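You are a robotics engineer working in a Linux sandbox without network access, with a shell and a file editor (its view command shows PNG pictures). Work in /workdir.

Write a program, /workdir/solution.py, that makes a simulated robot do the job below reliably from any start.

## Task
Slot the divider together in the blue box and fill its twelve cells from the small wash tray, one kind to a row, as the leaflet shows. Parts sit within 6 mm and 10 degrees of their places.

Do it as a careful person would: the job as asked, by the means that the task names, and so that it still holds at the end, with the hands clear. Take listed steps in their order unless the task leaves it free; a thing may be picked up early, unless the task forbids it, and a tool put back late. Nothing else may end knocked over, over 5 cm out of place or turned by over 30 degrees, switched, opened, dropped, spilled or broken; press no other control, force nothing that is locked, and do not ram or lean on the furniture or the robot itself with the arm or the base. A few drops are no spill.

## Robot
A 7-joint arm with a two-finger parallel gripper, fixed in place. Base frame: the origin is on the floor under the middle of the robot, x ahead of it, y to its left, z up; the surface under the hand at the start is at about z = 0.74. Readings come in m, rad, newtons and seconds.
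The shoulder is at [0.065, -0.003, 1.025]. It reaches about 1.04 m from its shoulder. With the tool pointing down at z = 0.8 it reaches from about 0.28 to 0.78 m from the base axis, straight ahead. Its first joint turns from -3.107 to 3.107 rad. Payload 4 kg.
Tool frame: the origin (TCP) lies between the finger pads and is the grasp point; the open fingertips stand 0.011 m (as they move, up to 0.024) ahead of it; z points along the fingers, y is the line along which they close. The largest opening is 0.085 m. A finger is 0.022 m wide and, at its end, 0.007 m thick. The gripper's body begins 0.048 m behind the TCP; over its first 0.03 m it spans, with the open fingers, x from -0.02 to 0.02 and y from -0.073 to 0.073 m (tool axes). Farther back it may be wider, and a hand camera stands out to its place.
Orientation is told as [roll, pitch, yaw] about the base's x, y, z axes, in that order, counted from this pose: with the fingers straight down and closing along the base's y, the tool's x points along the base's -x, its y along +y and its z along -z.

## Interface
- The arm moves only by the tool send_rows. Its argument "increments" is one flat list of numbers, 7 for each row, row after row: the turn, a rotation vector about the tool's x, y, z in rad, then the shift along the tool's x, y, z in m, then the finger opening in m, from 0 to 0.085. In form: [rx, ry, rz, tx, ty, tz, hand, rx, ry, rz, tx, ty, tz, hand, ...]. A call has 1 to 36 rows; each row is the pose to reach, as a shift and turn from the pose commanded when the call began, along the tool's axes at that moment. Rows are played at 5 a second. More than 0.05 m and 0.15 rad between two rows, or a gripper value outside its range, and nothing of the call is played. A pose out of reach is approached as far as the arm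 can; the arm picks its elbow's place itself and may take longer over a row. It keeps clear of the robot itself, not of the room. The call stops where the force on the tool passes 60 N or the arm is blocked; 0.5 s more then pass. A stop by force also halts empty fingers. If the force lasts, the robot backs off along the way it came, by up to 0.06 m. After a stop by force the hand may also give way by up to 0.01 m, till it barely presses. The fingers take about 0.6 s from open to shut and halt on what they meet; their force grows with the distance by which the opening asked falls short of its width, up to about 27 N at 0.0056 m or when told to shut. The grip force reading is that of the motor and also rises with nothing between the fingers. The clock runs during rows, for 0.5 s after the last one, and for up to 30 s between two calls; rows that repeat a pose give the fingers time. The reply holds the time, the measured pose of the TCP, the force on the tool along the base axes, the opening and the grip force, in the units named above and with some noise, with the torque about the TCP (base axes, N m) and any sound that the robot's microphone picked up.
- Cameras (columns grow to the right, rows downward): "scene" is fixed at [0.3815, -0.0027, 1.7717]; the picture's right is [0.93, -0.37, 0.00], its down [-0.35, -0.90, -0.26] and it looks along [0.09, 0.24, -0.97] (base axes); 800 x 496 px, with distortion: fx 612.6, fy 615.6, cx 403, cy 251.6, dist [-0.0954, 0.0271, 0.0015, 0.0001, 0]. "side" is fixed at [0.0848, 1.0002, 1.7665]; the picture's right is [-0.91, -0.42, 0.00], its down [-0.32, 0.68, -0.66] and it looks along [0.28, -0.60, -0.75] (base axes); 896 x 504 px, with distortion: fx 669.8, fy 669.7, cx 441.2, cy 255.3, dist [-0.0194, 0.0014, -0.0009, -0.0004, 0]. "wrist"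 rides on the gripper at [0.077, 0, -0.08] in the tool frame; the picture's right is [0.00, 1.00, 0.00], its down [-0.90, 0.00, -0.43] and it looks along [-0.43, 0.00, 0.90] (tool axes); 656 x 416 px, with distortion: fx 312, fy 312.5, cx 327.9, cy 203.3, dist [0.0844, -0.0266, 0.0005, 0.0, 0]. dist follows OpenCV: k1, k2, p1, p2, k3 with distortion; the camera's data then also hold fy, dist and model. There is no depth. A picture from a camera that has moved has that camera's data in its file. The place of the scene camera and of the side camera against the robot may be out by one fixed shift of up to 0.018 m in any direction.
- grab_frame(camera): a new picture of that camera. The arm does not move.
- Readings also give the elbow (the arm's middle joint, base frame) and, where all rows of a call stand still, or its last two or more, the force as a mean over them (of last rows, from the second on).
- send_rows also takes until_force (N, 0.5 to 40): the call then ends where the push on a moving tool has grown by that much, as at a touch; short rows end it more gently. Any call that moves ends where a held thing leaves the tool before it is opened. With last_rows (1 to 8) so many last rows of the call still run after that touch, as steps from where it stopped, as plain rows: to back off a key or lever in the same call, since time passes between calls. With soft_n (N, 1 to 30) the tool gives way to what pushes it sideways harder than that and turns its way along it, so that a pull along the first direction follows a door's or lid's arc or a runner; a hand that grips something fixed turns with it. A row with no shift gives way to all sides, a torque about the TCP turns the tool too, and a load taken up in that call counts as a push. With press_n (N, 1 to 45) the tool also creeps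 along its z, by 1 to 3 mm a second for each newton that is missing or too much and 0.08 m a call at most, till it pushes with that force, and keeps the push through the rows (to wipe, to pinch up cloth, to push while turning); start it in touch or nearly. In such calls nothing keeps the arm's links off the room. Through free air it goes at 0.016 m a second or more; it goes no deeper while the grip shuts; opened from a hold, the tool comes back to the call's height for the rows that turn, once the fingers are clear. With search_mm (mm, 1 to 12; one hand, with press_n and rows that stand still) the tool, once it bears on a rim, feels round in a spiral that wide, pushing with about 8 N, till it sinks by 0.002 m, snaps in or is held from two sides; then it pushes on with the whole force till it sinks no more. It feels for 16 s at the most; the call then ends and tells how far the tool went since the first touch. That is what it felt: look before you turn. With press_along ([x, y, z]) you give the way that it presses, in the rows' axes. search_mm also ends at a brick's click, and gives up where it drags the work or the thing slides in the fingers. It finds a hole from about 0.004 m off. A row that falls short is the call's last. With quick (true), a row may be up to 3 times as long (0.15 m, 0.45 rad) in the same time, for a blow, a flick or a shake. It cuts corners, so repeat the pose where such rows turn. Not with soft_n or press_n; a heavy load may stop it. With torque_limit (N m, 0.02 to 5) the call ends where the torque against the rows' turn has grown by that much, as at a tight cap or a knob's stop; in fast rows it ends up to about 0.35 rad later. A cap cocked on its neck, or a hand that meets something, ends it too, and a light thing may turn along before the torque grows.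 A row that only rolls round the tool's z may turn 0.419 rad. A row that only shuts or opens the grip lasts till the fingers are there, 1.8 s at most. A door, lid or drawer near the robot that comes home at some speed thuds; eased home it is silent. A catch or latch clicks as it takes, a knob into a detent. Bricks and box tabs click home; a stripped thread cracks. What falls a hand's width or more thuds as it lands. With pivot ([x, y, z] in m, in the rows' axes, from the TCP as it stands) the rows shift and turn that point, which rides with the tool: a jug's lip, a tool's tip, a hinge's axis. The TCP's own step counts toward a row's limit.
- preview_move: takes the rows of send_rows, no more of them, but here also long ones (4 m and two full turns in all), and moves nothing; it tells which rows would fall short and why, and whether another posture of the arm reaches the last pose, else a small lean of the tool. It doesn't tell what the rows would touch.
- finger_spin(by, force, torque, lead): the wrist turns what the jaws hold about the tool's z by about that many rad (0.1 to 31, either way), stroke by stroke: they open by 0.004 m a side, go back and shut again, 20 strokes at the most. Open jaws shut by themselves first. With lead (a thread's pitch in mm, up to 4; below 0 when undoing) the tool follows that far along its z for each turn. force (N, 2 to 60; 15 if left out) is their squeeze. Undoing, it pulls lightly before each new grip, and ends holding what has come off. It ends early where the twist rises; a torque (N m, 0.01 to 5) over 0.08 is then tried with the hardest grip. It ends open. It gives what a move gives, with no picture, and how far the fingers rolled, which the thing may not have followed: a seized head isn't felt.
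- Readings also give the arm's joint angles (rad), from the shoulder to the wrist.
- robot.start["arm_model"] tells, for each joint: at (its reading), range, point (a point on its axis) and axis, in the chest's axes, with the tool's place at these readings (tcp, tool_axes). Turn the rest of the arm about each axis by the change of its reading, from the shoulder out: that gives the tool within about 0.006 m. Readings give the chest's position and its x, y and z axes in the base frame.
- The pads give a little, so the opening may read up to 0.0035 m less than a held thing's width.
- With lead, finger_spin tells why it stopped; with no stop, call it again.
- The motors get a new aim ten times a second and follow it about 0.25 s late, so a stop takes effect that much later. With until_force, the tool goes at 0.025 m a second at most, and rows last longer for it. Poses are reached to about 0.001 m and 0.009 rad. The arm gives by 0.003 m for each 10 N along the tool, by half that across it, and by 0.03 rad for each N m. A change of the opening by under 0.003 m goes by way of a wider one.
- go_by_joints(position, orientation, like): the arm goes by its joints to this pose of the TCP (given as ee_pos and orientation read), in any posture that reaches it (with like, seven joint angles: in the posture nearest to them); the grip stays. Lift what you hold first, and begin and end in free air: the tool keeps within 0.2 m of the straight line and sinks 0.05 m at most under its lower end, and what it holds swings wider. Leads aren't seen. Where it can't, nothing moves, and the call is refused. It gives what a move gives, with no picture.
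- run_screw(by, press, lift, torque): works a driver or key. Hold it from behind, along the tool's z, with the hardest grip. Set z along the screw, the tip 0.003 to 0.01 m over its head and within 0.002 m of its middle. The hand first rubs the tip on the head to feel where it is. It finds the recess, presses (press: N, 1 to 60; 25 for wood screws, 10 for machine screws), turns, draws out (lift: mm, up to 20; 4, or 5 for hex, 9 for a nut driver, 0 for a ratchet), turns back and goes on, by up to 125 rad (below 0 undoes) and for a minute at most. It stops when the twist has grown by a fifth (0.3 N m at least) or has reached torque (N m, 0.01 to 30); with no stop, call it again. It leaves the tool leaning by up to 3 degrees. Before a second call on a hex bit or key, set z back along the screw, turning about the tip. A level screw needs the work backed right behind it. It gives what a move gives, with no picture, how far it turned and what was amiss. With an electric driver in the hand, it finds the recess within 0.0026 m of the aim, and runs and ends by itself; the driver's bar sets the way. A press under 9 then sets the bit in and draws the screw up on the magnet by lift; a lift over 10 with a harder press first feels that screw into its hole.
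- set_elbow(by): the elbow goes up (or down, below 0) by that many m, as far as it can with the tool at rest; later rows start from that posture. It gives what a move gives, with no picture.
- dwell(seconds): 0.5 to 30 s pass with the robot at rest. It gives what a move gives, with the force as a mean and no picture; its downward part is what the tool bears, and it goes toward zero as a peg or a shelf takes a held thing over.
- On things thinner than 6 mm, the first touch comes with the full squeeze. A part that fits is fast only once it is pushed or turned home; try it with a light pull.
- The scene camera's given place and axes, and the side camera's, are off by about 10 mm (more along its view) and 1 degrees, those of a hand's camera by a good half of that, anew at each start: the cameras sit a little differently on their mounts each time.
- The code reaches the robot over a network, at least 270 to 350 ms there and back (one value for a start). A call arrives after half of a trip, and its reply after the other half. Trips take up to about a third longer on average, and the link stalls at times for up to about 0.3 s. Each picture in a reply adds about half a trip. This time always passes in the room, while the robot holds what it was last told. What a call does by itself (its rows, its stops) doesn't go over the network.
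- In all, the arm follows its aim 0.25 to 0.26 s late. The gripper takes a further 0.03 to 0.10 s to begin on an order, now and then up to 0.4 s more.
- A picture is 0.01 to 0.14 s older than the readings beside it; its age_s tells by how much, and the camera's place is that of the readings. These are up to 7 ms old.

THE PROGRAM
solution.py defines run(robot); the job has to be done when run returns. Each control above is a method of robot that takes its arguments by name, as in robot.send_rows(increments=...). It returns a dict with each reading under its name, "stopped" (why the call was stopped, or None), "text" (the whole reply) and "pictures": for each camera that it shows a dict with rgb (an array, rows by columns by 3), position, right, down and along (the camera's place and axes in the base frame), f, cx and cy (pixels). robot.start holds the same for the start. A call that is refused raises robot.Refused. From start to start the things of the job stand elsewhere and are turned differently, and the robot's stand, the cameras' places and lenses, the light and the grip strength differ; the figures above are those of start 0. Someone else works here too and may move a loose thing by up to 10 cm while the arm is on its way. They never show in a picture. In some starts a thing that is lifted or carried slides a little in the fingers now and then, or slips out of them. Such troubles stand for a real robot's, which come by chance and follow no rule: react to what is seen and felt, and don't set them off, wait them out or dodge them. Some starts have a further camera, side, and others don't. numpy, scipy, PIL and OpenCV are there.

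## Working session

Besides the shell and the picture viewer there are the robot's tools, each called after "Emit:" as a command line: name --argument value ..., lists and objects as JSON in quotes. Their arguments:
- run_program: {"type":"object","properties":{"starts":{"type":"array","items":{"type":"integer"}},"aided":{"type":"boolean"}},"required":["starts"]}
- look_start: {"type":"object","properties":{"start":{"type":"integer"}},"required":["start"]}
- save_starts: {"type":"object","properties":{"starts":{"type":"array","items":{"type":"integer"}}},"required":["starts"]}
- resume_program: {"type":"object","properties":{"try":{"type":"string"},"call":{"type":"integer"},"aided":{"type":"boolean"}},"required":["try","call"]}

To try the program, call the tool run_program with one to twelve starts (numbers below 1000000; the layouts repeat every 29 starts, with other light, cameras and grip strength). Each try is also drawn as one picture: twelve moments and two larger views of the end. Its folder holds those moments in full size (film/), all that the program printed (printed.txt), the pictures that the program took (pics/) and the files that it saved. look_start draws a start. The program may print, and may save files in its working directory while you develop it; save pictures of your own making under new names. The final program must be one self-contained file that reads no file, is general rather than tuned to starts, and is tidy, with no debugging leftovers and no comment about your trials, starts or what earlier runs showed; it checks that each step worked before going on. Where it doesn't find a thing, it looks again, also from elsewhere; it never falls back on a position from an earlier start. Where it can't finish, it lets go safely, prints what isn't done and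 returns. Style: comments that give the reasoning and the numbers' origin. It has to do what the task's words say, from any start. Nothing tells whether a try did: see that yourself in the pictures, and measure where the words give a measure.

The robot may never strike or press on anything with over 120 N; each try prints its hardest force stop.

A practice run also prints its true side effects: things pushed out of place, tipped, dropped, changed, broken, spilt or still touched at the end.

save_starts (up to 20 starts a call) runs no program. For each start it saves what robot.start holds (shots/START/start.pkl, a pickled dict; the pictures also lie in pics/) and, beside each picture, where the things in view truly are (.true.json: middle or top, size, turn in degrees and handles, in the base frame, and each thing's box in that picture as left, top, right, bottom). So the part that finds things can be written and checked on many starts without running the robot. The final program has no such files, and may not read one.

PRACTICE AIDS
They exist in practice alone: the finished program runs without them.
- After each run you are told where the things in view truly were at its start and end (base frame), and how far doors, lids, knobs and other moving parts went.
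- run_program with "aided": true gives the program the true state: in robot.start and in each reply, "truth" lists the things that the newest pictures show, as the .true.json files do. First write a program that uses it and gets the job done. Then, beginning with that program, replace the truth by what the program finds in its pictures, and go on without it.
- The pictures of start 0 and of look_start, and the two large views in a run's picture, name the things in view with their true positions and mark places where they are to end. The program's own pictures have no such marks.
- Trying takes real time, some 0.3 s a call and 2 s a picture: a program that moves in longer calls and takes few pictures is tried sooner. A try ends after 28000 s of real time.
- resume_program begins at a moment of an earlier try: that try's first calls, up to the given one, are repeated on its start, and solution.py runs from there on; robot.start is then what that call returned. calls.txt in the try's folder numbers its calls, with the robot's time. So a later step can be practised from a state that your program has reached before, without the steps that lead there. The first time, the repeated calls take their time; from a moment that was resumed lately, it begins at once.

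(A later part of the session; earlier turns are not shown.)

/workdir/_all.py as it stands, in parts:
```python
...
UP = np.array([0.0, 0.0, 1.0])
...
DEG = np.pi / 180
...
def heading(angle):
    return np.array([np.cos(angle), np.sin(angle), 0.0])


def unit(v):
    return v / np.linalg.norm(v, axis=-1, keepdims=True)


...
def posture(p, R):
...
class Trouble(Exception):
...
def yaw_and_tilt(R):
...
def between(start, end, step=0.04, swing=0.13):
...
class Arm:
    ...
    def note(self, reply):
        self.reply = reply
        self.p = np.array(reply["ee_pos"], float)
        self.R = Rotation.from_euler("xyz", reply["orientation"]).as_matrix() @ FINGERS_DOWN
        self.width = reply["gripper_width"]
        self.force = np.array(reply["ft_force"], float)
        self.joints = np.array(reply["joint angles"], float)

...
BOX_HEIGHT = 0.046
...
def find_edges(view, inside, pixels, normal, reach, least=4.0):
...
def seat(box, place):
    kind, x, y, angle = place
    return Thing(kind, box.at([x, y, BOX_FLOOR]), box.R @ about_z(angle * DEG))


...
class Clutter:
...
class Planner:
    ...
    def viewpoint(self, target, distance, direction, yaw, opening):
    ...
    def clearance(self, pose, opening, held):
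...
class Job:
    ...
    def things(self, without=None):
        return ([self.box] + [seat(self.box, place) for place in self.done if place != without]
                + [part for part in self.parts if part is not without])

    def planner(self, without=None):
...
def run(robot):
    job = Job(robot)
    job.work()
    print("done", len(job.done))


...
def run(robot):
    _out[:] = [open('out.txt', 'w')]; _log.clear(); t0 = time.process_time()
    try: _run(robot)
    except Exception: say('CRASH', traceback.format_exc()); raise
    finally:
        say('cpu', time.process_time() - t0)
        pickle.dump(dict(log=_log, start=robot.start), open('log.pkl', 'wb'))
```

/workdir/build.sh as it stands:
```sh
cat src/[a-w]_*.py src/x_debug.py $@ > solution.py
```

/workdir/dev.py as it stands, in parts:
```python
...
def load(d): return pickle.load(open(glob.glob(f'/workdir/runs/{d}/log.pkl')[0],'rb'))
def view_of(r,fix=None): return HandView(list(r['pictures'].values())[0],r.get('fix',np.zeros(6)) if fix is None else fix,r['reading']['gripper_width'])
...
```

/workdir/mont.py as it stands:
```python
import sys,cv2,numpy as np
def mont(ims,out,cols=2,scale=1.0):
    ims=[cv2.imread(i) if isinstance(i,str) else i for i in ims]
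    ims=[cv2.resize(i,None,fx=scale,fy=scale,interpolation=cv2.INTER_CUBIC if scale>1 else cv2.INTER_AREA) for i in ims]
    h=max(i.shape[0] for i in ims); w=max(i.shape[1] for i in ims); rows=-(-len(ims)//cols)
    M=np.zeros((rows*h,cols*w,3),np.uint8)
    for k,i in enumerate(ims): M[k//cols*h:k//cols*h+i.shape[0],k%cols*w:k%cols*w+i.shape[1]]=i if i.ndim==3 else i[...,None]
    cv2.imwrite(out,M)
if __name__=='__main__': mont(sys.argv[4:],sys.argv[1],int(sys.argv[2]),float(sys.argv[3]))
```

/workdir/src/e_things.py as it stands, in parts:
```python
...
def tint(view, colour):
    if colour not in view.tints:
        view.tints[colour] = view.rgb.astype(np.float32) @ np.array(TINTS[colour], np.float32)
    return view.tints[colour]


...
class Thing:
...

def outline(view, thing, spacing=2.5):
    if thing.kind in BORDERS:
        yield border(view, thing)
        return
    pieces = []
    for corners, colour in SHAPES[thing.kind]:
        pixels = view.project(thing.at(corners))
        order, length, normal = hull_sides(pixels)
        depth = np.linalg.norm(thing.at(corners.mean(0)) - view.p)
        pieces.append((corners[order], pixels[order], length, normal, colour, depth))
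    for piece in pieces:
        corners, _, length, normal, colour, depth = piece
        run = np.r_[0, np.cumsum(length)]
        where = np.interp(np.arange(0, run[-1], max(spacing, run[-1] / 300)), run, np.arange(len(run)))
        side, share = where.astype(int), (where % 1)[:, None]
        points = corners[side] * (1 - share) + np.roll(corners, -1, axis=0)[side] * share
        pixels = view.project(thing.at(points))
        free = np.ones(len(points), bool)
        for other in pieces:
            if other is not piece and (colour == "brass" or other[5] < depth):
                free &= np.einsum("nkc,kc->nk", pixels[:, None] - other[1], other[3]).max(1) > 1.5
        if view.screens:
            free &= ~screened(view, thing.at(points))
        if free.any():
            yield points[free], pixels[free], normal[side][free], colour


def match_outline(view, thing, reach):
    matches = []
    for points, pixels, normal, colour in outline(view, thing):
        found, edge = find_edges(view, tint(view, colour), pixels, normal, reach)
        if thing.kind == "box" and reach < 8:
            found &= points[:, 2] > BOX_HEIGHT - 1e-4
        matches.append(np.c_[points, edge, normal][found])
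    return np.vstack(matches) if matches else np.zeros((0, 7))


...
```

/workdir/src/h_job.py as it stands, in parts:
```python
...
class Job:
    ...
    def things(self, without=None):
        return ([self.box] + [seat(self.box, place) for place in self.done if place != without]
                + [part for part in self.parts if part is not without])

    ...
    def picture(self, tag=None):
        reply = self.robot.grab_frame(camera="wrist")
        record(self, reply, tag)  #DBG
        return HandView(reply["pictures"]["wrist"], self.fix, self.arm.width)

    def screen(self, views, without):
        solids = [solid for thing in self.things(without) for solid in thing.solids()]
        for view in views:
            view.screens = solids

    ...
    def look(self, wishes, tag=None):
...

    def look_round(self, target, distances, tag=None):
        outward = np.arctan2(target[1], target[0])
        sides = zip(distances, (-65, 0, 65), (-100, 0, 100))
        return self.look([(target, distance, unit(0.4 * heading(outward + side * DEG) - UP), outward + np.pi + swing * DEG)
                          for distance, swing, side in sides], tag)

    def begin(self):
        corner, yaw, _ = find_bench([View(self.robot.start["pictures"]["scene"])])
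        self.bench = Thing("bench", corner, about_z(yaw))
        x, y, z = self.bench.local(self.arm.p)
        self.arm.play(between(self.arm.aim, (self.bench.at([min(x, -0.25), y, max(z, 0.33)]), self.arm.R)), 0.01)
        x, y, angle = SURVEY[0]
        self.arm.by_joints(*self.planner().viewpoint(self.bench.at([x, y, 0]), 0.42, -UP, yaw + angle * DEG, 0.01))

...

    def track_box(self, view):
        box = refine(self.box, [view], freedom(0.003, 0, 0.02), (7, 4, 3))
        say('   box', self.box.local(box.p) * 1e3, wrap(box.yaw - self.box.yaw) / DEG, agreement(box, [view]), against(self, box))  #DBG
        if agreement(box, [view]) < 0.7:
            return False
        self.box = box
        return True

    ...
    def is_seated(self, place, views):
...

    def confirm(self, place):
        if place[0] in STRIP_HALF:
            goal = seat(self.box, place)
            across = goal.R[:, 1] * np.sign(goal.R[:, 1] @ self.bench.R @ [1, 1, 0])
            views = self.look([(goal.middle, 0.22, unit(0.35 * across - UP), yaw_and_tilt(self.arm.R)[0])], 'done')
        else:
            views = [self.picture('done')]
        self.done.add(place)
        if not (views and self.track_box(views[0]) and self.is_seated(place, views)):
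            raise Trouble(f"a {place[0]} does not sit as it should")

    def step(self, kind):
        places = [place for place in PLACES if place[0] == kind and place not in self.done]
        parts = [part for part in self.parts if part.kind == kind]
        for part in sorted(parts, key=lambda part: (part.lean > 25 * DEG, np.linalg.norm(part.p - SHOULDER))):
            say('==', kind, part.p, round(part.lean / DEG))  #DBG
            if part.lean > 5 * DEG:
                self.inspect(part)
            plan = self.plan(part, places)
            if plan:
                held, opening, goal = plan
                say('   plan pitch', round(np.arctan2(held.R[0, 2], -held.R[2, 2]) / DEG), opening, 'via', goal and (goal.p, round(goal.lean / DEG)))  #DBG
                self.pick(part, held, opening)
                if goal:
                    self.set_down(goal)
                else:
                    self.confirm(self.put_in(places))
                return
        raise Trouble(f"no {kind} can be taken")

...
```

```bash
cd /workdir; grep -v play runs/009_start0/out.txt | head -120; cat t13.py; cat t14.py
```

```text
   pic 0 survey
   pic 1 survey
   pic 2 survey
   pic 3 survey
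   pic 4 survey
   pic 5 survey
   pic 6 survey
   pic 7 survey
   pic 8 survey
   pic 9 survey
   pic 10 box
   no look: no clear way for the hand
   pic 11 box
box [470.66 243.97 740.  ] -40.372 fix [-2.67 -3.36  7.57 -1.37 -0.21 -0.93] [0.77 0.33 0.76 0.99 0.71 0.47 0.77 0.98 0.77]
SURVEY done 0 parts {'red nipple': 4, 'hose tail': 4, 'green coupling': 4, 'short strip': 3, 'long strip': 2} []
== long strip [0.35 0.48 0.75] 0
   plan pitch 0 0.023 via None
   pic 12 above
   above [-0.07  0.51  0.  ] 0.019 0.992 1.022 T[-0.8 -0.2  0. ] -0.1 tilt 0
   pic 13 hover
   hold [ 0.56 -0.07 -0.  ] [ 0. -0. -0.] 0.937 T[-0.7 -0.4  0.1] 0.3 tilt 0 T[-0.3 -0.7  0.1] 0.3 tilt 0
   box [0.45 0.34 0.  ] -0.044 0.973 T[ 0.2 -0.1  0. ] -0.4 tilt 0
   pic 14 done
   box [-0.04 -0.02  0.  ] 0.035 0.647 T[ 0.2 -0.1  0. ] -0.4 tilt 0
TROUBLE a long strip does not sit as it should
   pic 15 survey
   pic 16 survey
   pic 17 survey
   pic 18 survey
   pic 19 survey
   pic 20 survey
   pic 21 survey
   pic 22 survey
   pic 23 survey
   pic 24 survey
   pic 25 box
   no look: no clear way for the hand
   pic 26 box
box [470.86 244.11 740.  ] -40.402 fix [-2.67 -3.36  7.57 -1.37 -0.21 -0.93] [0.79 0.48 0.98 0.71 0.37 0.77 0.99 0.78]
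   seated? ('long strip', 0, -0.021, 0) [ 0.03 -0.13  0.  ] -0.138 0.892 T[-0.8 -0.   0. ] 0.5 tilt 0
SURVEY done 1 parts {'green coupling': 4, 'red nipple': 4, 'hose tail': 4, 'short strip': 3, 'long strip': 1} []
== long strip [0.38 0.5  0.75] 0
   plan pitch 0 0.023 via None
   pic 27 above
   above [-0.01  0.37  0.  ] -0.034 0.988 1.071 T[-0.1 -1.   0. ] 0.0 tilt 0
   pic 28 hover
   hold [ 0.37 -0.07  0.  ] [ 0. -0.  0.] 0.943 T[-0.9  0.3  0.3] -0.6 tilt 0 T[-0.6  0.1  0.3] -0.6 tilt 0
   box [0.15 0.27 0.  ] -0.09 0.969 T[0.2 0.2 0. ] -0.5 tilt 0
   no look: no clear way for the hand
TROUBLE a long strip does not sit as it should
   pic 29 survey
   pic 30 survey
   pic 31 survey
   pic 32 survey
   pic 33 survey
   pic 34 survey
   pic 35 survey
   pic 36 survey
   pic 37 survey
   pic 38 survey
   pic 39 box
   no look: no clear way for the hand
   pic 40 box
box [470.59 243.69 740.  ] -40.511 fix [-2.67 -3.36  7.57 -1.37 -0.21 -0.93] [0.78 0.32 0.48 0.98 0.71 0.32 0.99 0.78]
TROUBLE the pictures of the box disagree
   pic 41 survey
   pic 42 survey
   pic 43 survey
   pic 44 survey
   pic 45 survey
   pic 46 survey
   pic 47 survey
   pic 48 survey
   pic 49 survey
   pic 50 survey
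   pic 51 box
   no look: no clear way for the hand
   pic 52 box
box [470.51 243.79 740.  ] -40.534 fix [-2.67 -3.36  7.57 -1.37 -0.21 -0.93] [0.76 0.6  0.71 0.31 0.77 0.99 0.79]
   seated? ('long strip', 0, 0.021, 0) [ 0.18 -0.1   0.  ] -0.21 0.937 T[ 0.2 -0.4  0. ] 0.3 tilt 0
   seated? ('long strip', 0, -0.021, 0) [ 0.2  -0.13  0.  ] -0.417 0.92 T[-1.1 -0.4  0. ] 0.0 tilt 0
SURVEY done 2 parts {'green coupling': 4, 'red nipple': 4, 'hose tail': 4, 'short strip': 3} []
== short strip [0.24 0.43 0.75] 0
   plan pitch 0 0.023 via None
   pic 53 above
   above [-0.72 -0.92  0.  ] -0.118 0.989 1.048 T[ 0.1 -0.5  0. ] -0.0 tilt 0
   pic 54 hover
   hold [ 0.41 -0.1  -0.  ] [ 0.  0. -0.] 0.94 T[-0.3 -0.3  0.2] 0.5 tilt 0 T[-0.2  0.1  0.2] 0.5 tilt 0
   box [ 0.07 -0.28  0.  ] -0.01 0.59 T[-0.6 -0.5  0. ] -0.5 tilt 0
   pic 55 refind
   pic 56 hover
   hold [ 0.51 -0.11  0.  ] [-0. -0. -0.] 0.941 T[-0.9 -1.2  1.2] 0.4 tilt 0 T[-0.6 -0.7  1.2] 0.4 tilt 0
   box [ 0.67 -0.51  0.  ] -0.018 0.592 T[-0.6 -0.9  0. ] -0.6 tilt 0
   pic 57 refind
   pic 58 hover
   hold [ 0.43 -0.09 -0.  ] [-0. -0.  0.] 0.959 T[-0.6 -0.8  0.5] 0.2 tilt 0 T[-0.4 -0.5  0.5] 0.2 tilt 0
   box [ 0.33 -0.59  0.  ] 0.013 0.596 T[-0.8 -0.8  0. ] -0.5 tilt 0
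   pic 59 refind
   pic 60 hover
   hold [-0.02 -0.   -0.  ] [-0. -0. -0.] 0.949 T[ 0.2 -0.3  1. ] 0.3 tilt 0 T[ 0.1 -0.3  1. ] 0.3 tilt 0
   box [ 0.26 -0.17  0.  ] -0.045 0.594 T[-0.6 -0.7  0. ] -0.6 tilt 0
   pic 61 refind
   pic 62 hover
   hold [-0.03 -0.01  0.  ] [-0. -0.  0.] 0.939 T[-0.   0.3  1.2] 0.2 tilt 0 T[-0.1  0.2  1.2] 0.2 tilt 0
   box [ 0.36 -0.23  0.  ] -0.01 0.594 T[-0.8 -0.3  0. ] -0.6 tilt 0
   pic 63 refind
   pic 64 refind
   pic 65 hover
   hold [-0.08  0.01  0.  ] [-0. -0.  0.] 0.959 T[-0.5 -0.4  0.2] 0.2 tilt 0 T[-0.5 -0.5  0.2] 0.2 tilt 0
   box [ 0.2  -0.54  0.  ] 0.142 0.587 T[-0.6 -0.3  0. ] -0.5 tilt 0
   pic 66 refind
   pic 67 hover
   hold [-0.07 -0.02  0.  ] [0. 0. 0.] 0.929 T[-0.7 -0.6  0.7] 0.1 tilt 0 T[-0.8 -0.6  0.7] 0.1 tilt 0
   box [ 0.16 -0.32  0.  ] -0.025 0.604 T[-0.8 -0.6  0. ] -0.6 tilt 0
   pic 68 refind
TROUBLE a short strip does not go in
   pic 69 setdown
   hold [0.03 0.01 0.  ] [-0.  0. -0.] 0.959 T[-0.2  0.   0.5] 0.2 tilt 0 T[-0.2  0.1  0.5] 0.2 tilt 0
   lean [ 0.35 -1.62 13.99] [-1.14  0.69  4.31] [ 0.02  0.04 -0.02]
   pic 70 survey
from dev import *
W={'long strip':2,'short strip':3,'hose tail':4,'red nipple':4,'green coupling':4}
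for d in sorted(glob.glob('runs/008_*')):
    D,V,bench,boards,box=scene(d[5:]); 
    job=Job.__new__(Job); job.bench,job.boards,job.done=bench,find_boards(bench,V),set(); job.note_box([*box.p[:2],box.yaw])
    job.parts=find_parts(bench,V,job.boards,box,[],W); job.clutter=Clutter(bench,V,job.things()); t0=time.time(); out=[]
    for kind in W:
      for rep in range(7):
        places=[p for p in PLACES if p[0]==kind and p not in job.done]
        P=sorted([p for p in job.parts if p.kind==kind],key=lambda part:(part.lean>.4,np.linalg.norm(part.p-SHOULDER)))
        if not P: break
        part=P[0]; plan=job.plan(part,places); job.parts.remove(part)
        if not plan: out.append(f'NONE{kind}{bench.local(part.p)}'); continue
        held,op,goal=plan; out.append(f"{np.arctan2(held.R[0,2],-held.R[2,2])/DEG:.0f}"+('n' if op-WIDTH[kind]<.01 else ''))
        if goal: job.parts.append(goal); out[-1]+=f'via{bench.local(goal.p)[:2]}{goal.lean/DEG:.0f}'; pl=job.planner(goal)
        else:
            pl=job.planner(); ch=[(p,g) for p in places for g in turned_copies(seat(job.box,p),symmetry(kind))]
            c,goal=pl.best_goal(held,[g for _,g in ch]); job.done.add([p for p,g in ch if g is goal][0])
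        try: path=pl.route(raised(hand_for(held,part),lift_for(part)),raised(hand_for(held,goal),lift_for(goal)),WIDTH[kind],held); out[-1]+=f'/{len(path)}'
        except Trouble: out[-1]+='/NOWAY'
    print(d,round(time.time()-t0),' '.join(out),flush=True)
from dev import *
W={'long strip':2,'short strip':3,'hose tail':4,'red nipple':4,'green coupling':4}
ims=[]
for d in ['008_start32','008_start37']:
    D,V,bench,boards,box=scene(d); 
    job=Job.__new__(Job); job.bench,job.boards,job.done=bench,find_boards(bench,V),set(); job.note_box([*box.p[:2],box.yaw])
    job.parts=find_parts(bench,V,job.boards,box,[],W); job.clutter=Clutter(bench,V,job.things())
    part=[p for p in job.parts if p.lean>.5][0]; job.parts=[p for p in job.parts if p is part or (p.kind=='green coupling'!=part.kind)]
    pl=job.planner(part); print([bench.local(s) for s in pl.free_spots()])
    for H in (lying_grips(part,RIGHTING),lying_grips(part,range(60,150,10))):
        print([(round(c,1),round(np.arctan2(h.R[0,2],-h.R[2,2])/DEG),o) for c,h,o in pl.picks(part,H)])
        for h in H:
            q=hand_for(h,part)
            if q[1][2,2]<-.5 and abs(q[1][2,1])<.1: print('   ',round(np.arctan2(h.R[0,2],-h.R[2,2])/DEG),reachable(*q),posture(*q)[0][[4,5,6]],round(posture(*q)[1],3),np.array([body_gap(pl.solids,*q),body_gap([pl.clutter],*q),finger_gap(pl.solids,*q,.032)])*1e3) if d[-1]=='2' and H is not None and abs(posture(*q)[0][6])<2.4 else 0
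    ims.append(np.clip(np.dstack([job.clutter.apart==0,job.clutter.room*15,job.clutter.room*0])*255,0,255).astype(np.uint8)[::-1])
mont(ims,'v/a.png',2)
```

View /workdir/start0/pics/000_scene.png

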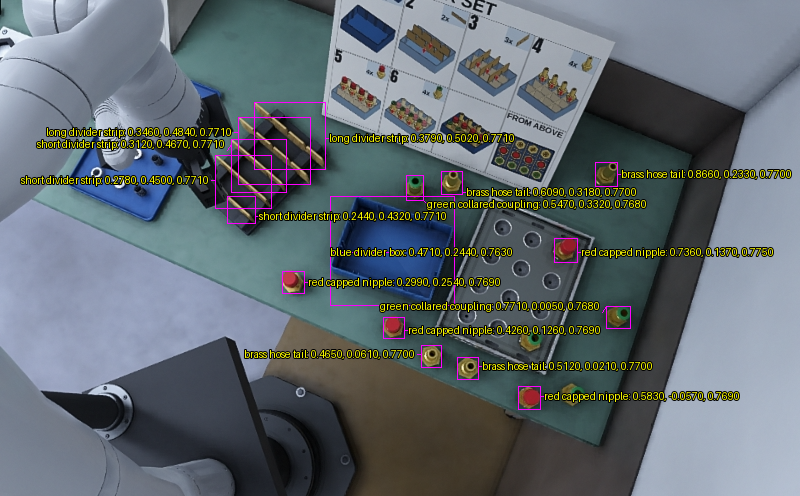

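```bash
cd /workdir && python - <<'E'
import re
s=open('src/e_things.py').read()
s=s.replace("def outline(view, thing, spacing=2.5):","def outline(view, thing, fine=True):")
s=s.replace("max(spacing, run[-1] / 300)","max(2.5, run[-1] / 300)")
s=s.replace("""        free = np.ones(len(points), bool)
        for other""","""        free = points[:, 2] > (BOX_HEIGHT - 1e-4 if fine and thing.kind == "box" else -1)
        for other""")
s=s.replace("""in outline(view, thing):
        found, edge = find_edges(view, tint(view, colour), pixels, normal, reach)
        if thing.kind == "box" and reach < 8:
            found &= points[:, 2] > BOX_HEIGHT - 1e-4
""","""in outline(view, thing, fine=reach < 8):
        found, edge = find_edges(view, tint(view, colour), pixels, normal, reach)
""")
open('src/e_things.py','w').write(s)
E
cat >> dev.py <<'E'
class FakeArm: pass
def job_at(D,k):
    r=D['log'][k]; j=Job.__new__(Job); T=lambda t: t and Thing(*t)
    j.bench,j.box,j.held,j.boards,j.parts,j.done,j.fix=T(r['bench']),T(r['box']),T(r['held']),[T(b) for b in r['boards']],[T(p) for p in r['parts']],set(r['done']),r['fix']
    j.arm=Arm.__new__(Arm); j.arm.note(r['reading']); j.arm.aim=(j.arm.p,j.arm.R); j.clutter=None
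    S=[i for i in range(k+1) if D['log'][i]['tag'] in('survey','box')][-13:]
    j.V=[view_of(D['log'][i],j.fix) for i in S]
    if j.parts or j.done: j.clutter=Clutter(j.bench,j.V,j.things())
    return j
E
cat > t15.py <<'E'
from dev import *
D=load('009_start0')
j=job_at(D,25)
t=np.r_[j.box.p[:2],.77]; outward=np.arctan2(t[1],t[0])
P=[j.planner().viewpoint(t,d,unit(0.4 * heading(outward + side * DEG) - UP), outward + np.pi + swing * DEG,.01) for d,swing,side in zip((.22,.2,.28), (-65, 0, 65), (-100, 0, 100))]
for p in P: print(p[0],yaw_and_tilt(p[1]),posture(*p))
for p in between(P[0],P[1]): print(posture(*p), j.planner().clearance(p,.01,None))
E
python t15.py
```

```text
[0.43 0.3  0.87] (np.float64(2.5919757453019616), array([0.25, 0.74, 0.  ])) (array([ 1.11,  0.82,  0.  ,  1.56,  0.74,  1.25, -2.08]), np.float64(0.5279859252675406))
[0.44 0.19 0.85] (np.float64(-0.7818766630580609), array([0.67, 0.29, 0.  ])) (array([-0.02,  0.56,  0.  ,  2.32, -1.63,  0.68, -2.36]), np.float64(0.3082509054596242))
[0.51 0.16 0.92] (np.float64(-1.6366248668739205), array([-0.25,  0.74,  0.  ])) (array([-0.1 ,  0.7 ,  0.  ,  1.58, -0.75,  1.29,  1.98]), np.float64(0.5219870900010709))
(array([ 1.12,  0.78,  0.  ,  1.64,  0.78,  1.18, -2.05]), np.float64(0.5081754030361091)) 0.04
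(array([ 1.12,  0.75,  0.  ,  1.71,  0.83,  1.11, -2.01]), np.float64(0.48840948186455785)) 0.04
(array([ 1.12,  0.72,  0.  ,  1.78,  0.89,  1.04, -1.98]), np.float64(0.46877322217298173)) 0.04
(array([ 1.11,  0.69,  0.  ,  1.85,  0.95,  0.97, -1.96]), np.float64(0.44935054893673715)) 0.04
(array([ 1.11,  0.66,  0.  ,  1.92,  1.02,  0.91, -1.93]), np.float64(0.4302248836579636)) 0.04
(array([ 1.1 ,  0.63,  0.  ,  1.99,  1.09,  0.84, -1.91]), np.float64(0.41148002303707826)) 0.04
(array([ 1.09,  0.6 ,  0.  ,  2.05,  1.18,  0.79, -1.9 ]), np.float64(0.39320128413857447)) 0.04
(array([ 1.07,  0.58,  0.  ,  2.11,  1.27,  0.73, -1.89]), np.float64(0.3754769227441041)) 0.04
(array([ 1.05,  0.56,  0.  ,  2.16,  1.38,  0.68, -1.9 ]), np.float64(0.3583998076033763)) 0.04
(array([ 1.02,  0.54,  0.  ,  2.21,  1.5 ,  0.63, -1.91]), np.float64(0.34206929300959477)) 0.04
(array([ 0.99,  0.52,  0.  ,  2.26,  1.64,  0.59, -1.93]), np.float64(0.3265931688960537)) 0.04
(array([ 0.95,  0.51,  0.  ,  2.31,  1.8 ,  0.56, -1.96]), np.float64(0.3120894749668402)) 0.04
(array([ 0.91,  0.49,  0.  ,  2.35,  1.97,  0.53, -2.  ]), np.float64(0.29868784050674274)) 0.04
(array([ 0.86,  0.48,  0.  ,  2.39,  2.15,  0.51, -2.05]), np.float64(0.28652986286122845)) 0.04
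(array([ 0.81,  0.47,  0.  ,  2.43,  2.35,  0.5 , -2.1 ]), np.float64(0.27576789637548554)) -1.0
(array([ 0.75,  0.47,  0.  ,  2.46,  2.55,  0.5 , -2.15]), np.float64(0.2665615570294452)) -1.0
(array([ 0.68,  0.46,  0.  ,  2.48,  2.74,  0.5 , -2.19]), np.float64(0.25907136272313086)) -1.0
(array([ 0.61,  0.46,  0.  ,  2.5 ,  2.94,  0.51, -2.22]), np.float64(0.25344934363323607)) -1.0
(array([ 0.54,  0.46,  0.  ,  2.51,  3.13,  0.52, -2.24]), np.float64(0.24982722227906187)) -1.0
(array([ 0.47,  0.47,  0.  ,  2.51, -2.97,  0.54, -2.26]), np.float64(0.2483037458637238)) -1.0
(array([ 0.39,  0.47,  0.  ,  2.51, -2.79,  0.55, -2.27]), np.float64(0.2489335725786137)) -1.0
(array([ 0.32,  0.48,  0.  ,  2.5 , -2.61,  0.56, -2.28]), np.float64(0.2517202614830233)) -1.0
(array([ 0.25,  0.49,  0.  ,  2.49, -2.43,  0.57, -2.29]), np.float64(0.25661509396954474)) -1.0
(array([ 0.18,  0.5 ,  0.  ,  2.47, -2.26,  0.59, -2.3 ]), np.float64(0.2635218894035638)) 0.03750386169275701
(array([ 0.12,  0.51,  0.  ,  2.44, -2.09,  0.6 , -2.32]), np.float64(0.2723063690686313)) 0.03617824613002194
(array([ 0.07,  0.53,  0.  ,  2.4 , -1.93,  0.62, -2.33]), np.float64(0.2828076910290295)) 0.035004917543675886
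(array([ 0.02,  0.54,  0.  ,  2.37, -1.77,  0.65, -2.35]), np.float64(0.2948497948419477)) 0.03398300324128547
(array([-0.02,  0.56,  0.  ,  2.32, -1.63,  0.68, -2.36]), np.float64(0.3082509054596244)) 0.03311278175178669
```

```bash
cd /workdir && python - <<'E'
s=open('src/h_job.py').read()
old=s[s.index("    def look_round"):s.index("    def begin")]
new='''    def look_round(self, target, distances, tag=None):
        yaws = np.arctan2(target[1], target[0]) + np.array([80, 180, 280]) * DEG
        return self.look([(target, distance, unit(0.45 * heading(yaw) - UP), yaw)
                          for distance, yaw in zip(distances, yaws)], tag)

'''
s=s.replace(old,new)
old=s[s.index("    def confirm"):s.index("    def step")]
new='''    def confirm(self, place):
        view = self.picture('done')
        self.done.add(place)
        if not (self.track_box(view) and self.is_seated(place, [view])):
            raise Trouble(f"a {place[0]} does not sit as it should")

'''
s=s.replace(old,new)
s=s.replace('''    def track_box(self, view):
''','''    def track_box(self, view):
        self.screen([view], self.box)
''')
s=s.replace('''        return ([self.box] + [seat(self.box, place) for place in self.done if place != without]
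                + [part for part in self.parts if part is not without])''','''        return ([thing for thing in [self.box] + self.parts if thing is not without]
                + [seat(self.box, place) for place in self.done if place != without])''')
open('src/h_job.py','w').write(s)
E
sh build.sh
```

```text
(no output)
```

Emit:
run_program --starts '[0]' --aided true

```text
start 0: the program ran to its end; ended at 643 s after 351 calls; force stops 0; side effects: none; picture: runs/010_start0/film.png
truly, at the start (base frame, m): blue divider box middle [0.471, 0.244, 0.763], turned -40.0 degrees; long divider strip middle [0.379, 0.502, 0.771], turned -63.0 degrees; long divider strip middle [0.346, 0.484, 0.771], turned -63.0 degrees; short divider strip middle [0.312, 0.467, 0.771], turned -63.0 degrees; short divider strip middle [0.278, 0.45, 0.771], turned -63.0 degrees; short divider strip middle [0.244, 0.432, 0.771], turned -63.0 degrees; brass hose tail middle [0.609, 0.318, 0.77], turned 135.0 degrees; brass hose tail middle [0.465, 0.061, 0.77], turned -98.0 degrees; brass hose tail middle [0.866, 0.233, 0.77], turned 135.0 degrees; brass hose tail middle [0.512, 0.021, 0.77], turned 107.0 degrees; red capped nipple middle [0.583, -0.057, 0.769], turned 97.0 degrees; red capped nipple middle [0.426, 0.126, 0.769], turned -97.0 degrees; red capped nipple middle [0.299, 0.254, 0.769], turned 78.0 degrees; red capped nipple middle [0.736, 0.137, 0.775], turned 146.0 degrees; green collared coupling middle [0.771, 0.005, 0.768], turned -80.0 degrees; green collared coupling middle [0.547, 0.332, 0.768], turned 98.0 degrees
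truly, at the end (base frame, m): blue divider box middle [0.469, 0.247, 0.763], turned -41.0 degrees; long divider strip middle [0.482, 0.263, 0.765], turned 139.0 degrees; long divider strip middle [0.455, 0.232, 0.765], turned 139.0 degrees; short divider strip middle [0.501, 0.219, 0.765], turned -131.0 degrees; short divider strip middle [0.469, 0.247, 0.765], turned -131.0 degrees; short divider strip middle [0.437, 0.275, 0.765], turned -131.0 degrees; brass hose tail middle [0.545, 0.238, 0.776], turned 139.0 degrees; brass hose tail middle [0.479, 0.292, 0.776], turned -41.0 degrees; brass hose tail middle [0.448, 0.318, 0.776], turned 79.0 degrees; brass hose tail middle [0.51, 0.263, 0.776], turned 139.0 degrees; red capped nipple middle [0.516, 0.206, 0.775], turned 81.0 degrees; red capped nipple middle [0.484, 0.232, 0.775], turned -99.0 degrees; red capped nipple middle [0.452, 0.26, 0.775], turned 78.0 degrees; red capped nipple middle [0.42, 0.289, 0.775], turned 137.0 degrees; green collared coupling middle [0.393, 0.258, 0.774], turned -160.0 degrees; green collared coupling middle [0.457, 0.202, 0.774], turned 140.0 degrees
done 17
```

View /workdir/runs/010_start0/film.png

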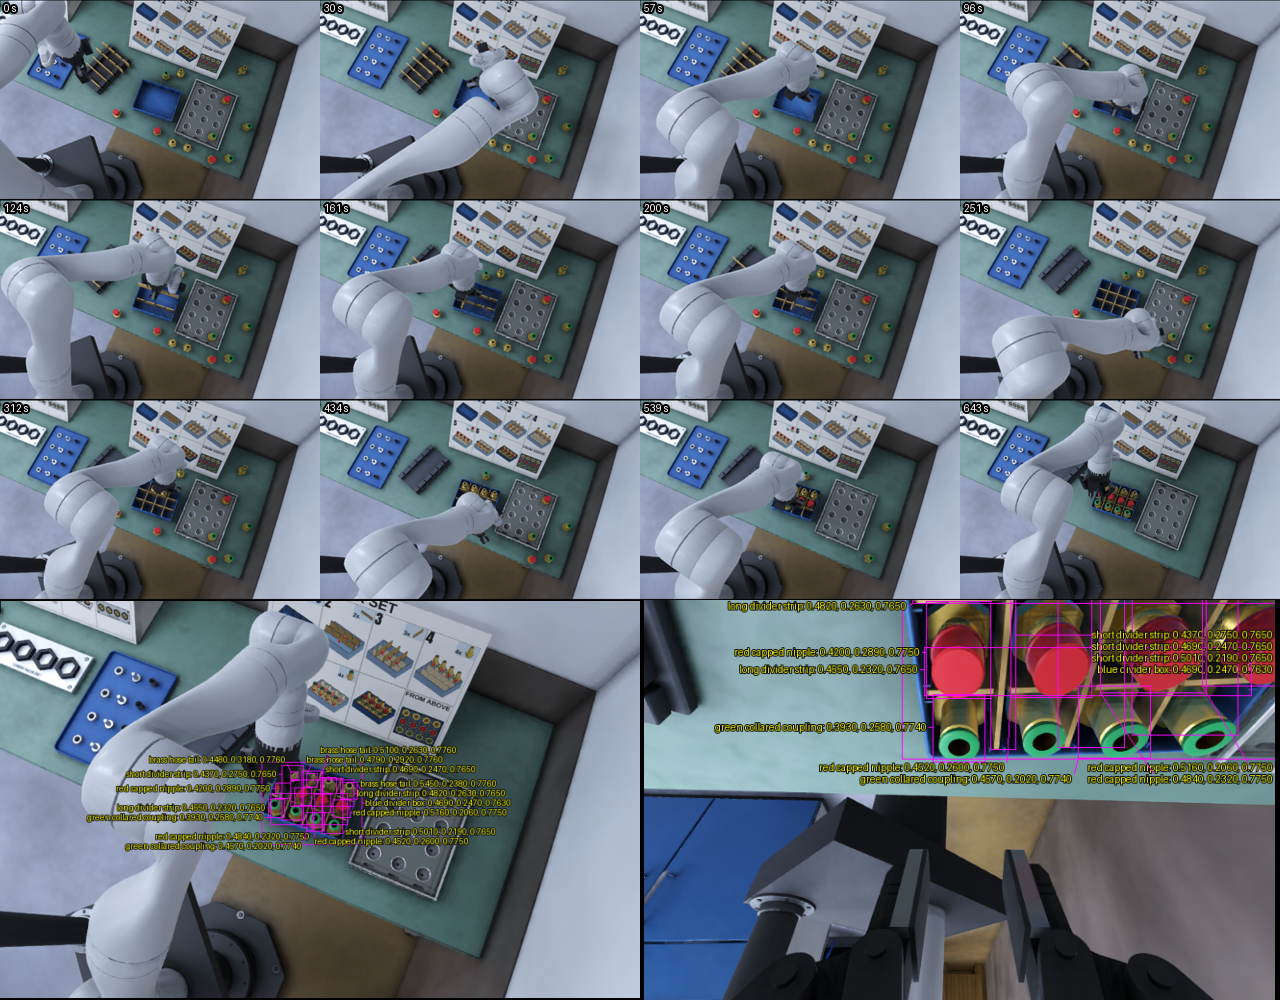

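```bash
cd /workdir; grep -v -e play -e '   pic' runs/010_start0/out.txt | cut -c1-170 | sed -n 1,200p
```

```text
box [470.77 243.87 740.  ] -40.368 fix [-2.09 -3.46  7.61 -1.74 -1.14 -1.59] [0.99 1.   0.98 0.98 0.98 0.99 1.   0.96 0.95 0.97]
SURVEY done 0 parts {'red nipple': 4, 'green coupling': 4, 'hose tail': 4, 'short strip': 3, 'long strip': 2} []
== long strip [0.35 0.48 0.75] 0
   plan pitch -10 0.023 via None
   above [-1.23  0.31  0.  ] -0.051 0.996 0.976 T[ 0.  -1.1  0. ] -0.1 tilt 0
   hold [ 1.57  0.37 -0.28] [ 0. -0.  0.] 0.96 T[-1.   0.8  0.5] -0.2 tilt 0 T[-0.  -0.6  0.6] -0.2 tilt 0
   box [-0.13  0.16  0.  ] -0.06 0.978 T[-0.2  0.1  0. ] -0.4 tilt 0
   box [-0.52 -0.1   0.  ] -0.109 0.989 T[-0.7 -0.7  0. ] -0.5 tilt 0
   seated? ('long strip', 0, -0.021, 0) [-0.22  0.4   0.  ] -0.032 0.987 T[-1.3 -0.2  0. ] -0.6 tilt 0
== long strip [0.38 0.5  0.75] 0
   plan pitch 0 0.023 via None
   above [ 0.1  -0.73  0.  ] -0.363 0.987 0.982 T[ 0.3 -0.3  0. ] -0.3 tilt 0
   hold [0.19 0.42 0.  ] [ 0. -0. -0.] 0.974 T[-0.4 -0.3 -0. ] -0.3 tilt 0 T[-0.5 -0.7 -0. ] -0.3 tilt 0
   box [0.34 0.35 0.  ] -0.001 0.957 T[-0.2 -0.6  0. ] -0.5 tilt 0
   box [0.34 1.72 0.  ] -0.136 0.965 T[ 0.2 -0.5  0. ] 0.3 tilt 0
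   seated? ('long strip', 0, 0.021, 0) [0.88 0.6  0.  ] -0.064 0.991 T[-0.1 -0.7  0. ] 0.3 tilt 0
== short strip [0.24 0.43 0.75] 0
   plan pitch 0 0.023 via None
   above [ 0.33 -1.25  0.  ] -0.548 0.989 1.026 T[ 0.3 -0.3  0. ] -0.5 tilt 0
   hold [0.75 0.35 0.  ] [0. 0. 0.] 0.98 T[-0.3 -0.8  0.6] 0.2 tilt 1 T[ 0.5 -0.5  0.6] 0.2 tilt 1
   box [ 0.25 -0.59  0.  ] 0.055 0.965 T[-0.  -1.1  0. ] 0.4 tilt 0
   lean [-0.62  0.67 37.3 ] [ 0.19 -0.34 -0.09] [-0.02 -0.01 -0.05]
   box [-2.02 -0.8   0.  ] -0.207 0.976 T[-0.1 -0.4  0. ] 0.2 tilt 0
   seated? ('short strip', -0.042, 0, 90) [-0.56  0.3   0.  ] -0.065 0.966 T[-0.5 -1.2  0. ] 0.1 tilt 0
== short strip [0.28 0.45 0.75] 0
   plan pitch 0 0.023 via None
   above [ 0.24 -0.16  0.  ] -0.787 0.949 1.025 T[-0.3 -0.6  0. ] -0.6 tilt 0
   hold [0.78 0.37 0.  ] [-0. -0. -0.] 0.98 T[-0.8 -0.5  0.5] 0.0 tilt 0 T[ 0.  -0.1  0.5] 0.0 tilt 0
   box [-0.18  0.15  0.  ] -0.077 0.971 T[-0.1 -0.2  0. ] 0.1 tilt 0
   lean [-0.93  0.06 38.5 ] [1.31 0.21 2.3 ] [-0.02  0.04 -0.01]
   BLOCKED [-0.33  0.95  0.  ]
   hold [-0.09 -0.03 -0.  ] [0. 0. 0.] 0.98 T[-0.2 -0.9  1.3] -0.4 tilt 1 T[-0.3 -1.   1.3] -0.4 tilt 1
   box [ 0.07 -0.47  0.  ] -0.014 0.964 T[-0.4 -0.6  0. ] 0.1 tilt 0
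   box [-0.07 -0.    0.  ] -0.038 0.952 T[-0.4 -0.6  0. ] 0.0 tilt 0
   seated? ('short strip', 0, 0, 90) [-0.47  0.13  0.  ] -0.082 0.979 T[-0.8 -0.8  0. ] -0.0 tilt 0
== short strip [0.31 0.47 0.75] 0
   plan pitch 0 0.023 via None
   above [-0.16  0.69  0.  ] -0.737 0.989 1.064 T[ 0.6 -0.8  0. ] -0.7 tilt 0
   hold [0.79 0.41 0.  ] [-0. -0. -0.] 0.98 T[-0.7 -0.2  1. ] 0.1 tilt 0 T[0.2 0.2 1. ] 0.1 tilt 0
   box [-0.17  0.11  0.  ] -0.066 0.97 T[-0.5 -0.4  0. ] -0.0 tilt 0
   box [-1.5  -0.21  0.  ] -0.115 0.976 T[-0.7 -0.5  0. ] -0.1 tilt 0
   seated? ('short strip', 0.042, 0, 90) [-0.56 -0.62  0.  ] 0.07 0.993 T[-1. -1.  0.] -0.1 tilt 0
== hose tail [0.46 0.06 0.74] 0
   plan pitch 0 0.036 via None
   above [0.4  0.27 0.  ] 0.746 0.895 0.467 T[-0.5 -0.4  0.4] -0.0 tilt 0
   hold [-6.99  0.87  5.38] [-0.   -3.36  2.27] 0.534 T[-0.2 -1.1  0.5] -0.4 tilt 0 T[-3.8 -6.6 -4.9] -2.6 tilt 0
   box [0.14 0.09 0.  ] -0.013 0.97 T[-0.6 -0.6  0. ] -0.1 tilt 0
   lean [-1.55  0.55 21.17] [-0.43 -0.78  3.01] [-0.07 -0.04 -0.03]
   BLOCKED [ 0.01 -1.    0.  ]
   hold [ 7.47 -0.63 -5.49] [ 0.13  2.66 -2.19] 0.818 T[-3.  -5.8 -5.2] -2.1 tilt 4 T[ 0.8 -0.1  0.7] 0.1 tilt 4
   box [0.01 0.25 0.  ] 0.031 0.926 T[-0.4 -0.4  0. ] -0.1 tilt 0
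   box [0.04 0.01 0.  ] -0.007 0.965 T[-0.4 -0.4  0. ] -0.1 tilt 0
   seated? ('hose tail', -0.021, 0.042, 0) [-0.63 -1.26  0.  ] 0.083 0.695 T[ 0.1 -0.5  0. ] -0.0 tilt 0
== hose tail [0.51 0.02 0.74] 0
   plan pitch 0 0.036 via None
   above [0.37 0.03 0.  ] -1.459 0.898 0.649 T[-0.1 -0.2  0.6] 0.3 tilt 0
   hold [ 0.57 -0.1   0.33] [-0.   -0.69  0.74] 0.794 T[-0.4 -0.6  1.2] 0.8 tilt 1 T[ 0.1 -0.2  0.9] 0.1 tilt 1
   box [-0.19 -0.3   0.  ] 0.011 0.939 T[-0.7 -0.5  0. ] -0.1 tilt 0
   box [-0.01 -0.06  0.  ] 0.007 0.986 T[-0.8 -0.5  0. ] -0.1 tilt 0
   seated? ('hose tail', 0.021, 0.042, 0) [-0.32 -3.6   0.  ] 2.238 0.729 T[-0.9 -1.2  0. ] 2.1 tilt 0
== hose tail [0.61 0.32 0.74] 0
   plan pitch 12 0.036 via None
   above [-0.25 -0.09  0.  ] -1.171 0.895 0.747 T[-0.7 -0.9 -0. ] 0.6 tilt 0
   hold [-2.08  0.67  1.94] [-0.08 -1.15  0.39] 0.688 T[-0.2  0.5  0.8] -0.2 tilt 0 T[-1.4 -0.6 -1.5] -0.6 tilt 0
   box [-0.23  0.17  0.  ] -0.052 0.974 T[-0.8 -0.3  0. ] -0.2 tilt 0
   BLOCKED [0. 0. 0.]
   hold [-0.45  0.01  0.29] [ 0.28 -0.41 -1.21] 0.667 T[-1.1 -0.9 -2.3] -0.1 tilt 1 T[-1.4 -1.  -2.7] 1.1 tilt 1
   box [0.21 0.29 0.  ] 0.027 0.95 T[-0.5 -0.2  0. ] -0.1 tilt 0
   BLOCKED [0. 0. 0.]
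   hold [-0.6   0.03  0.29] [ 0.21 -0.51 -0.88] 0.625 T[-1.7 -0.9 -1.6] -0.1 tilt 1 T[-2.1 -1.1 -2. ] 0.8 tilt 1
   box [-0.13 -0.36  0.  ] -0.064 0.95 T[-0.8 -0.4  0. ] -0.2 tilt 0
   box [0.08 0.31 0.  ] 0.107 0.96 T[-0.6 -0.2  0. ] -0.1 tilt 0
   seated? ('hose tail', 0.063, 0.042, 0) [0.86 1.19 0.  ] -0.951 0.76 T[-0.  -0.6  0. ] -1.0 tilt 0
== hose tail [0.87 0.23 0.74] 0
   plan pitch 33 0.036 via None
   above [0.17 0.27 0.  ] 0.443 1.0 0.881 T[-0.1 -0.4  0.2] 0.6 tilt 0
   hold [-0.5   0.38  1.07] [-0.24 -0.47  0.37] 0.955 T[-0.6 -0.3  0.5] -0.1 tilt 0 T[-0.4 -0.7 -0.6] -0.6 tilt 0
   box [ 0.18 -0.2   0.  ] 0.045 0.951 T[-0.5 -0.5  0. ] -0.0 tilt 0
   box [0.27 0.05 0.  ] 0.026 0.965 T[-0.3 -0.6  0. ] -0.0 tilt 0
   seated? ('hose tail', -0.063, 0.042, 0) [ 0.05 -2.11  0.  ] 0.656 1.0 T[-0.6 -0.2  0. ] 0.6 tilt 0
== red nipple [0.3  0.25 0.74] 0
   plan pitch 0 0.043 via None
   above [0.33 0.33 0.  ] 0.453 0.908 0.834 T[ 0.1  0.4 -0.4] 0.7 tilt 0
   hold [-0.11  0.24 -0.22] [ 0.   -1.41 -0.45] 0.84 T[-0.1 -0.2  0.4] -0.2 tilt 0 T[ 0.1 -0.4  0.6] 0.2 tilt 0
   box [-0.21 -0.12  0.  ] -0.076 0.974 T[-0.6 -0.5  0. ] -0.1 tilt 0
   box [ 0.11 -0.01  0.  ] 0.025 0.982 T[-0.5 -0.6  0. ] -0.1 tilt 0
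   seated? ('red nipple', -0.021, 0, 0) [-0.13 -0.77  0.  ] 0.002 0.789 T[ 0.1 -0.3  0. ] 0.9 tilt 0
== red nipple [0.43 0.13 0.74] 0
   plan pitch 0 0.043 via None
   above [ 0.3  -0.25  0.  ] 0.292 0.843 0.766 T[-0.4 -0.7 -0.2] 0.1 tilt 0
   hold [0.39 0.25 0.  ] [ 0.   -1.27  2.53] 0.826 T[-0.6 -1.1  0.6] 0.1 tilt 0 T[-0.1 -1.4  0.6] -2.5 tilt 0
   box [-0.09  0.11  0.  ] -0.041 0.969 T[-0.5 -0.5  0. ] -0.1 tilt 0
   box [-0.06  0.2   0.  ] 0.026 0.961 T[-0.4 -0.3  0. ] -0.1 tilt 0
   seated? ('red nipple', 0.021, 0, 0) [ 0.97 -1.01  0.  ] -0.447 0.762 T[ 0.5 -0.5  0. ] -2.5 tilt 0
== red nipple [ 0.58 -0.06  0.74] 0
   plan pitch 12 0.043 via None
   above [ 0.35 -0.32  0.  ] 3.83 0.727 0.806 T[-0.5 -0.3 -0.2] -0.7 tilt 0
   hold [ 1.22  0.13 -1.25] [-0.19 -1.37  0.91] 0.728 T[-0.  -0.4  0.1] -1.0 tilt 0 T[ 1.1 -0.4  1.5] -2.0 tilt 0
   box [-0.07 -0.12  0.  ] 0.035 0.932 T[-0.5 -0.3  0. ] -0.0 tilt 0
   box [ 0.07 -0.03  0.  ] -0.001 0.959 T[-0.5 -0.4  0. ] -0.0 tilt 0
   seated? ('red nipple', 0.063, 0, 0) [0.17 0.04 0.  ] -3.681 0.711 T[ 0.2 -0.9  0. ] -5.7 tilt 0
== red nipple [0.74 0.14 0.75] 0
   plan pitch 12 0.043 via None
   above [ 0.1  -0.13  0.  ] 1.099 0.785 0.76 T[-0.2 -0.2 -0.6] 0.1 tilt 0
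   hold [ 1.56  0.35 -1.25] [ 0.36 -1.19 -1.7 ] 0.795 T[-0.1 -0.9  0.1] -0.1 tilt 1 T[ 1.3 -0.4  1.7] 1.6 tilt 1
   box [ 0.07 -0.06  0.  ] -0.012 0.937 T[-0.5 -0.5  0. ] -0.1 tilt 0
   box [-0.27  0.05  0.  ] 0.009 0.956 T[-0.6 -0.3  0. ] -0.1 tilt 0
   seated? ('red nipple', -0.063, 0, 0) [-0.92 -0.49  0.  ] -1.356 0.682 T[-0.2 -0.7  0. ] 0.6 tilt 0
== green coupling [0.62 0.02 0.75] 0
   plan pitch 0 0.042 via None
   above [-0.67  0.35  0.  ] -4.059 0.765 0.498 T?
   hold [-0.74  0.24  2.72] [ 0.    0.73 -2.96] 0.89 T? T?
   box [ 0.23 -0.07  0.  ] -0.025 0.959 T[-0.5 -0.5  0. ] -0.1 tilt 0
   box [0.12 0.07 0.  ] 0.003 0.974 T[-0.4 -0.5  0. ] -0.1 tilt 0
   seated? ('green coupling', -0.021, -0.042, 0) [0.41 1.76 0.  ] 0.703 0.87 T?
== green coupling [0.55 0.33 0.74] 0
   plan pitch 0 0.042 via None
   above [-0.24  0.44  0.  ] -1.968 0.855 0.5 T[-1.1 -0.5  1. ] -1.9 tilt 0
   hold [-0.28  0.28  2.89] [-0.    1.12 -0.67] 0.903 T[-0.8 -0.5  2.1] -2.5 tilt 0 T[-0.9 -1.  -0.8] -1.8 tilt 0
   box [0.02 0.04 0.  ] -0.006 0.947 T[-0.3 -0.5  0. ] -0.1 tilt 0
   box [ 0.07 -0.02  0.  ] -0.029 0.958 T[-0.3 -0.6  0. ] -0.1 tilt 0
   seated? ('green coupling', 0.021, -0.042, 0) [-0.26 -0.42  0.  ] -0.521 0.75 T[-0.6 -1.2  0. ] -1.6 tilt 0
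== green coupling [ 0.65 -0.08  0.74] 0
   plan pitch -24 0.042 via None
   above [-0.45 -0.27  0.  ] -6.845 0.871 0.759 T?
   hold [0.43 0.2  0.12] [-1.88 -0.74 -4.23] 0.825 T? T?
   box [-1.27  0.23  0.  ] 0.042 0.938 T[-1.1  0.4  0. ] -0.1 tilt 0
   box [-0.26 -0.17  0.  ] -0.057 0.893 T[-1.4  0.5  0. ] -0.1 tilt 0
   seated? ('green coupling', 0.063, -0.042, 0) [-1.67 -1.07  0.  ] 4.697 0.636 T?
== green coupling [0.77 0.   0.74] 0
   plan pitch -24 0.042 via None
   above [0.39 0.21 0.  ] -2.299 0.954 0.776 T[ 0.8 -0.2  0. ] -2.9 tilt 0
   hold [-0.21 -0.73  0.39] [-0.69  0.16 -1.56] 0.798 T[ 0.6 -1.6  0.8] -2.3 tilt 2 T[-0.2 -1.4  0.5] -0.6 tilt 2
   box [ 1.4 -0.3  0. ] 0.111 0.915 T[-0.6 -0.7  0. ] -0.0 tilt 0
   box [-0.28  0.02  0.  ] -0.042 0.957 T[-0.7 -0.5  0. ] -0.1 tilt 0
   seated? ('green coupling', -0.063, -0.042, 0) [-1.77  0.47  0.  ] 0.028 0.733 T[-0.9 -0.3  0. ] -1.0 tilt 0
cpu 23.471
```

```bash
cd /workdir && ls runs/010_start0 runs/010_start0/film | head -40; ls runs/010_start0/pics | tail -4; du -sh runs; df -h /workdir | tail -1; grep -n -A14 "== hose tail \[0.61" runs/010_start0/out.txt | cut -c1-200; sed -n '/== hose tail \[0.61/,/BLOCKED/p' runs/010_start0/out.txt | tail -6| cut -c1-200
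```

```text
runs/010_start0:
calls.txt
film
film.png
log.pkl
out.txt
pics
printed.txt
solution.py

runs/010_start0/film:
00_0s.png
01_30s.png
02_57s.png
03_96s.png
04_124s.png
05_161s.png
06_200s.png
07_251s.png
08_312s.png
09_434s.png
10_539s.png
11_643s.png
390_wrist.json
390_wrist.png
398_wrist.json
398_wrist.png
972M	runs
/dev/vda        252G  2.6G   79G   4% /
225:== hose tail [0.61 0.32 0.74] 0
226-   plan pitch 12 0.036 via None
227-   play 5  t 317.2 err [ 0.56  2.4  -2.69] [-6.68 -1.58  3.73] z 0.887 F [-0.2  1.  -0.3] w 0.036 
228-   pic 36 above
229-   above [-0.25 -0.09  0.  ] -1.171 0.895 0.747 T[-0.7 -0.9 -0. ] 0.6 tilt 0
230-   play 4  t 319.5 err [-1.62  1.41 -0.46] [-6.71 -1.44  5.18] z 0.848 F [-0.5  0.3 -0.2] w 0.036 
231-   play 3 {'until_force': 4.0} t 321.2 err [ 0.28 -0.59 -1.16] [-6.98 -0.48  5.18] z 0.828 F [ 1.1 -0.7  0.2] w 0.036 
232-   play 2 {'until_force': 4.0} t 322.8 err [-1.72  0.61 -0.56] [ 0.42 -1.5  -4.37] z 0.808 F [-0.5 -0.3  0.1] w 0.036 
233-   play 4  t 324.8 err [ 0.  -0.1  0.3] [ 0.53 -1.93 -0.  ] z 0.808 F [0.6 0.2 0.5] w 0.017 
234-   play 3 {'until_force': 12} t 326.7 err [ 0.9 -2.1 -0.1] [ 0. -0. -0.] z 0.833 F [ 0.4  0.3 -1.8] w 0.017 
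235-   play 4  t 328.3 err [-0.5   2.2   0.75] [ 0. -0. -0.] z 0.89 F [ 1.  -0.8 -0.7] w 0.017 
236-   play 4  t 330.2 err [-0.3   0.68 -1.73] [ 4.49  2.   -0.12] z 0.888 F [ 1.   0.5 -1.9] w 0.017 
237-   pic 37 hover
238-   hold [-2.08  0.67  1.94] [-0.08 -1.15  0.39] 0.688 T[-0.2  0.5  0.8] -0.2 tilt 0 T[-1.4 -0.6 -1.5] -0.6 tilt 0
239-   box [-0.23  0.17  0.  ] -0.052 0.974 T[-0.8 -0.3  0. ] -0.2 tilt 0
   hold [-2.08  0.67  1.94] [-0.08 -1.15  0.39] 0.688 T[-0.2  0.5  0.8] -0.2 tilt 0 T[-1.4 -0.6 -1.5] -0.6 tilt 0
   box [-0.23  0.17  0.  ] -0.052 0.974 T[-0.8 -0.3  0. ] -0.2 tilt 0
   play 3 {'until_force': 4.0} t 332.8 err [ 0.37  2.25 -0.81] [-0.77  2.42  2.72] z 0.861 F [-0.4 -0.3 -0.2] w 0.017 
   play 4  t 334.5 err [0.2 0.1 0.5] [ 0.66 -1.89  0.  ] z 0.861 F [-0.4  0.3 -1.7] w 0.017 
   play 5 {'until_force': 3} t 337.3 err [0.37 0.75 1.59] [-0.11  0.53  2.72] z 0.814 F [0.1 0.3 1.2] w 0.017 
   BLOCKED [0. 0. 0.]
```

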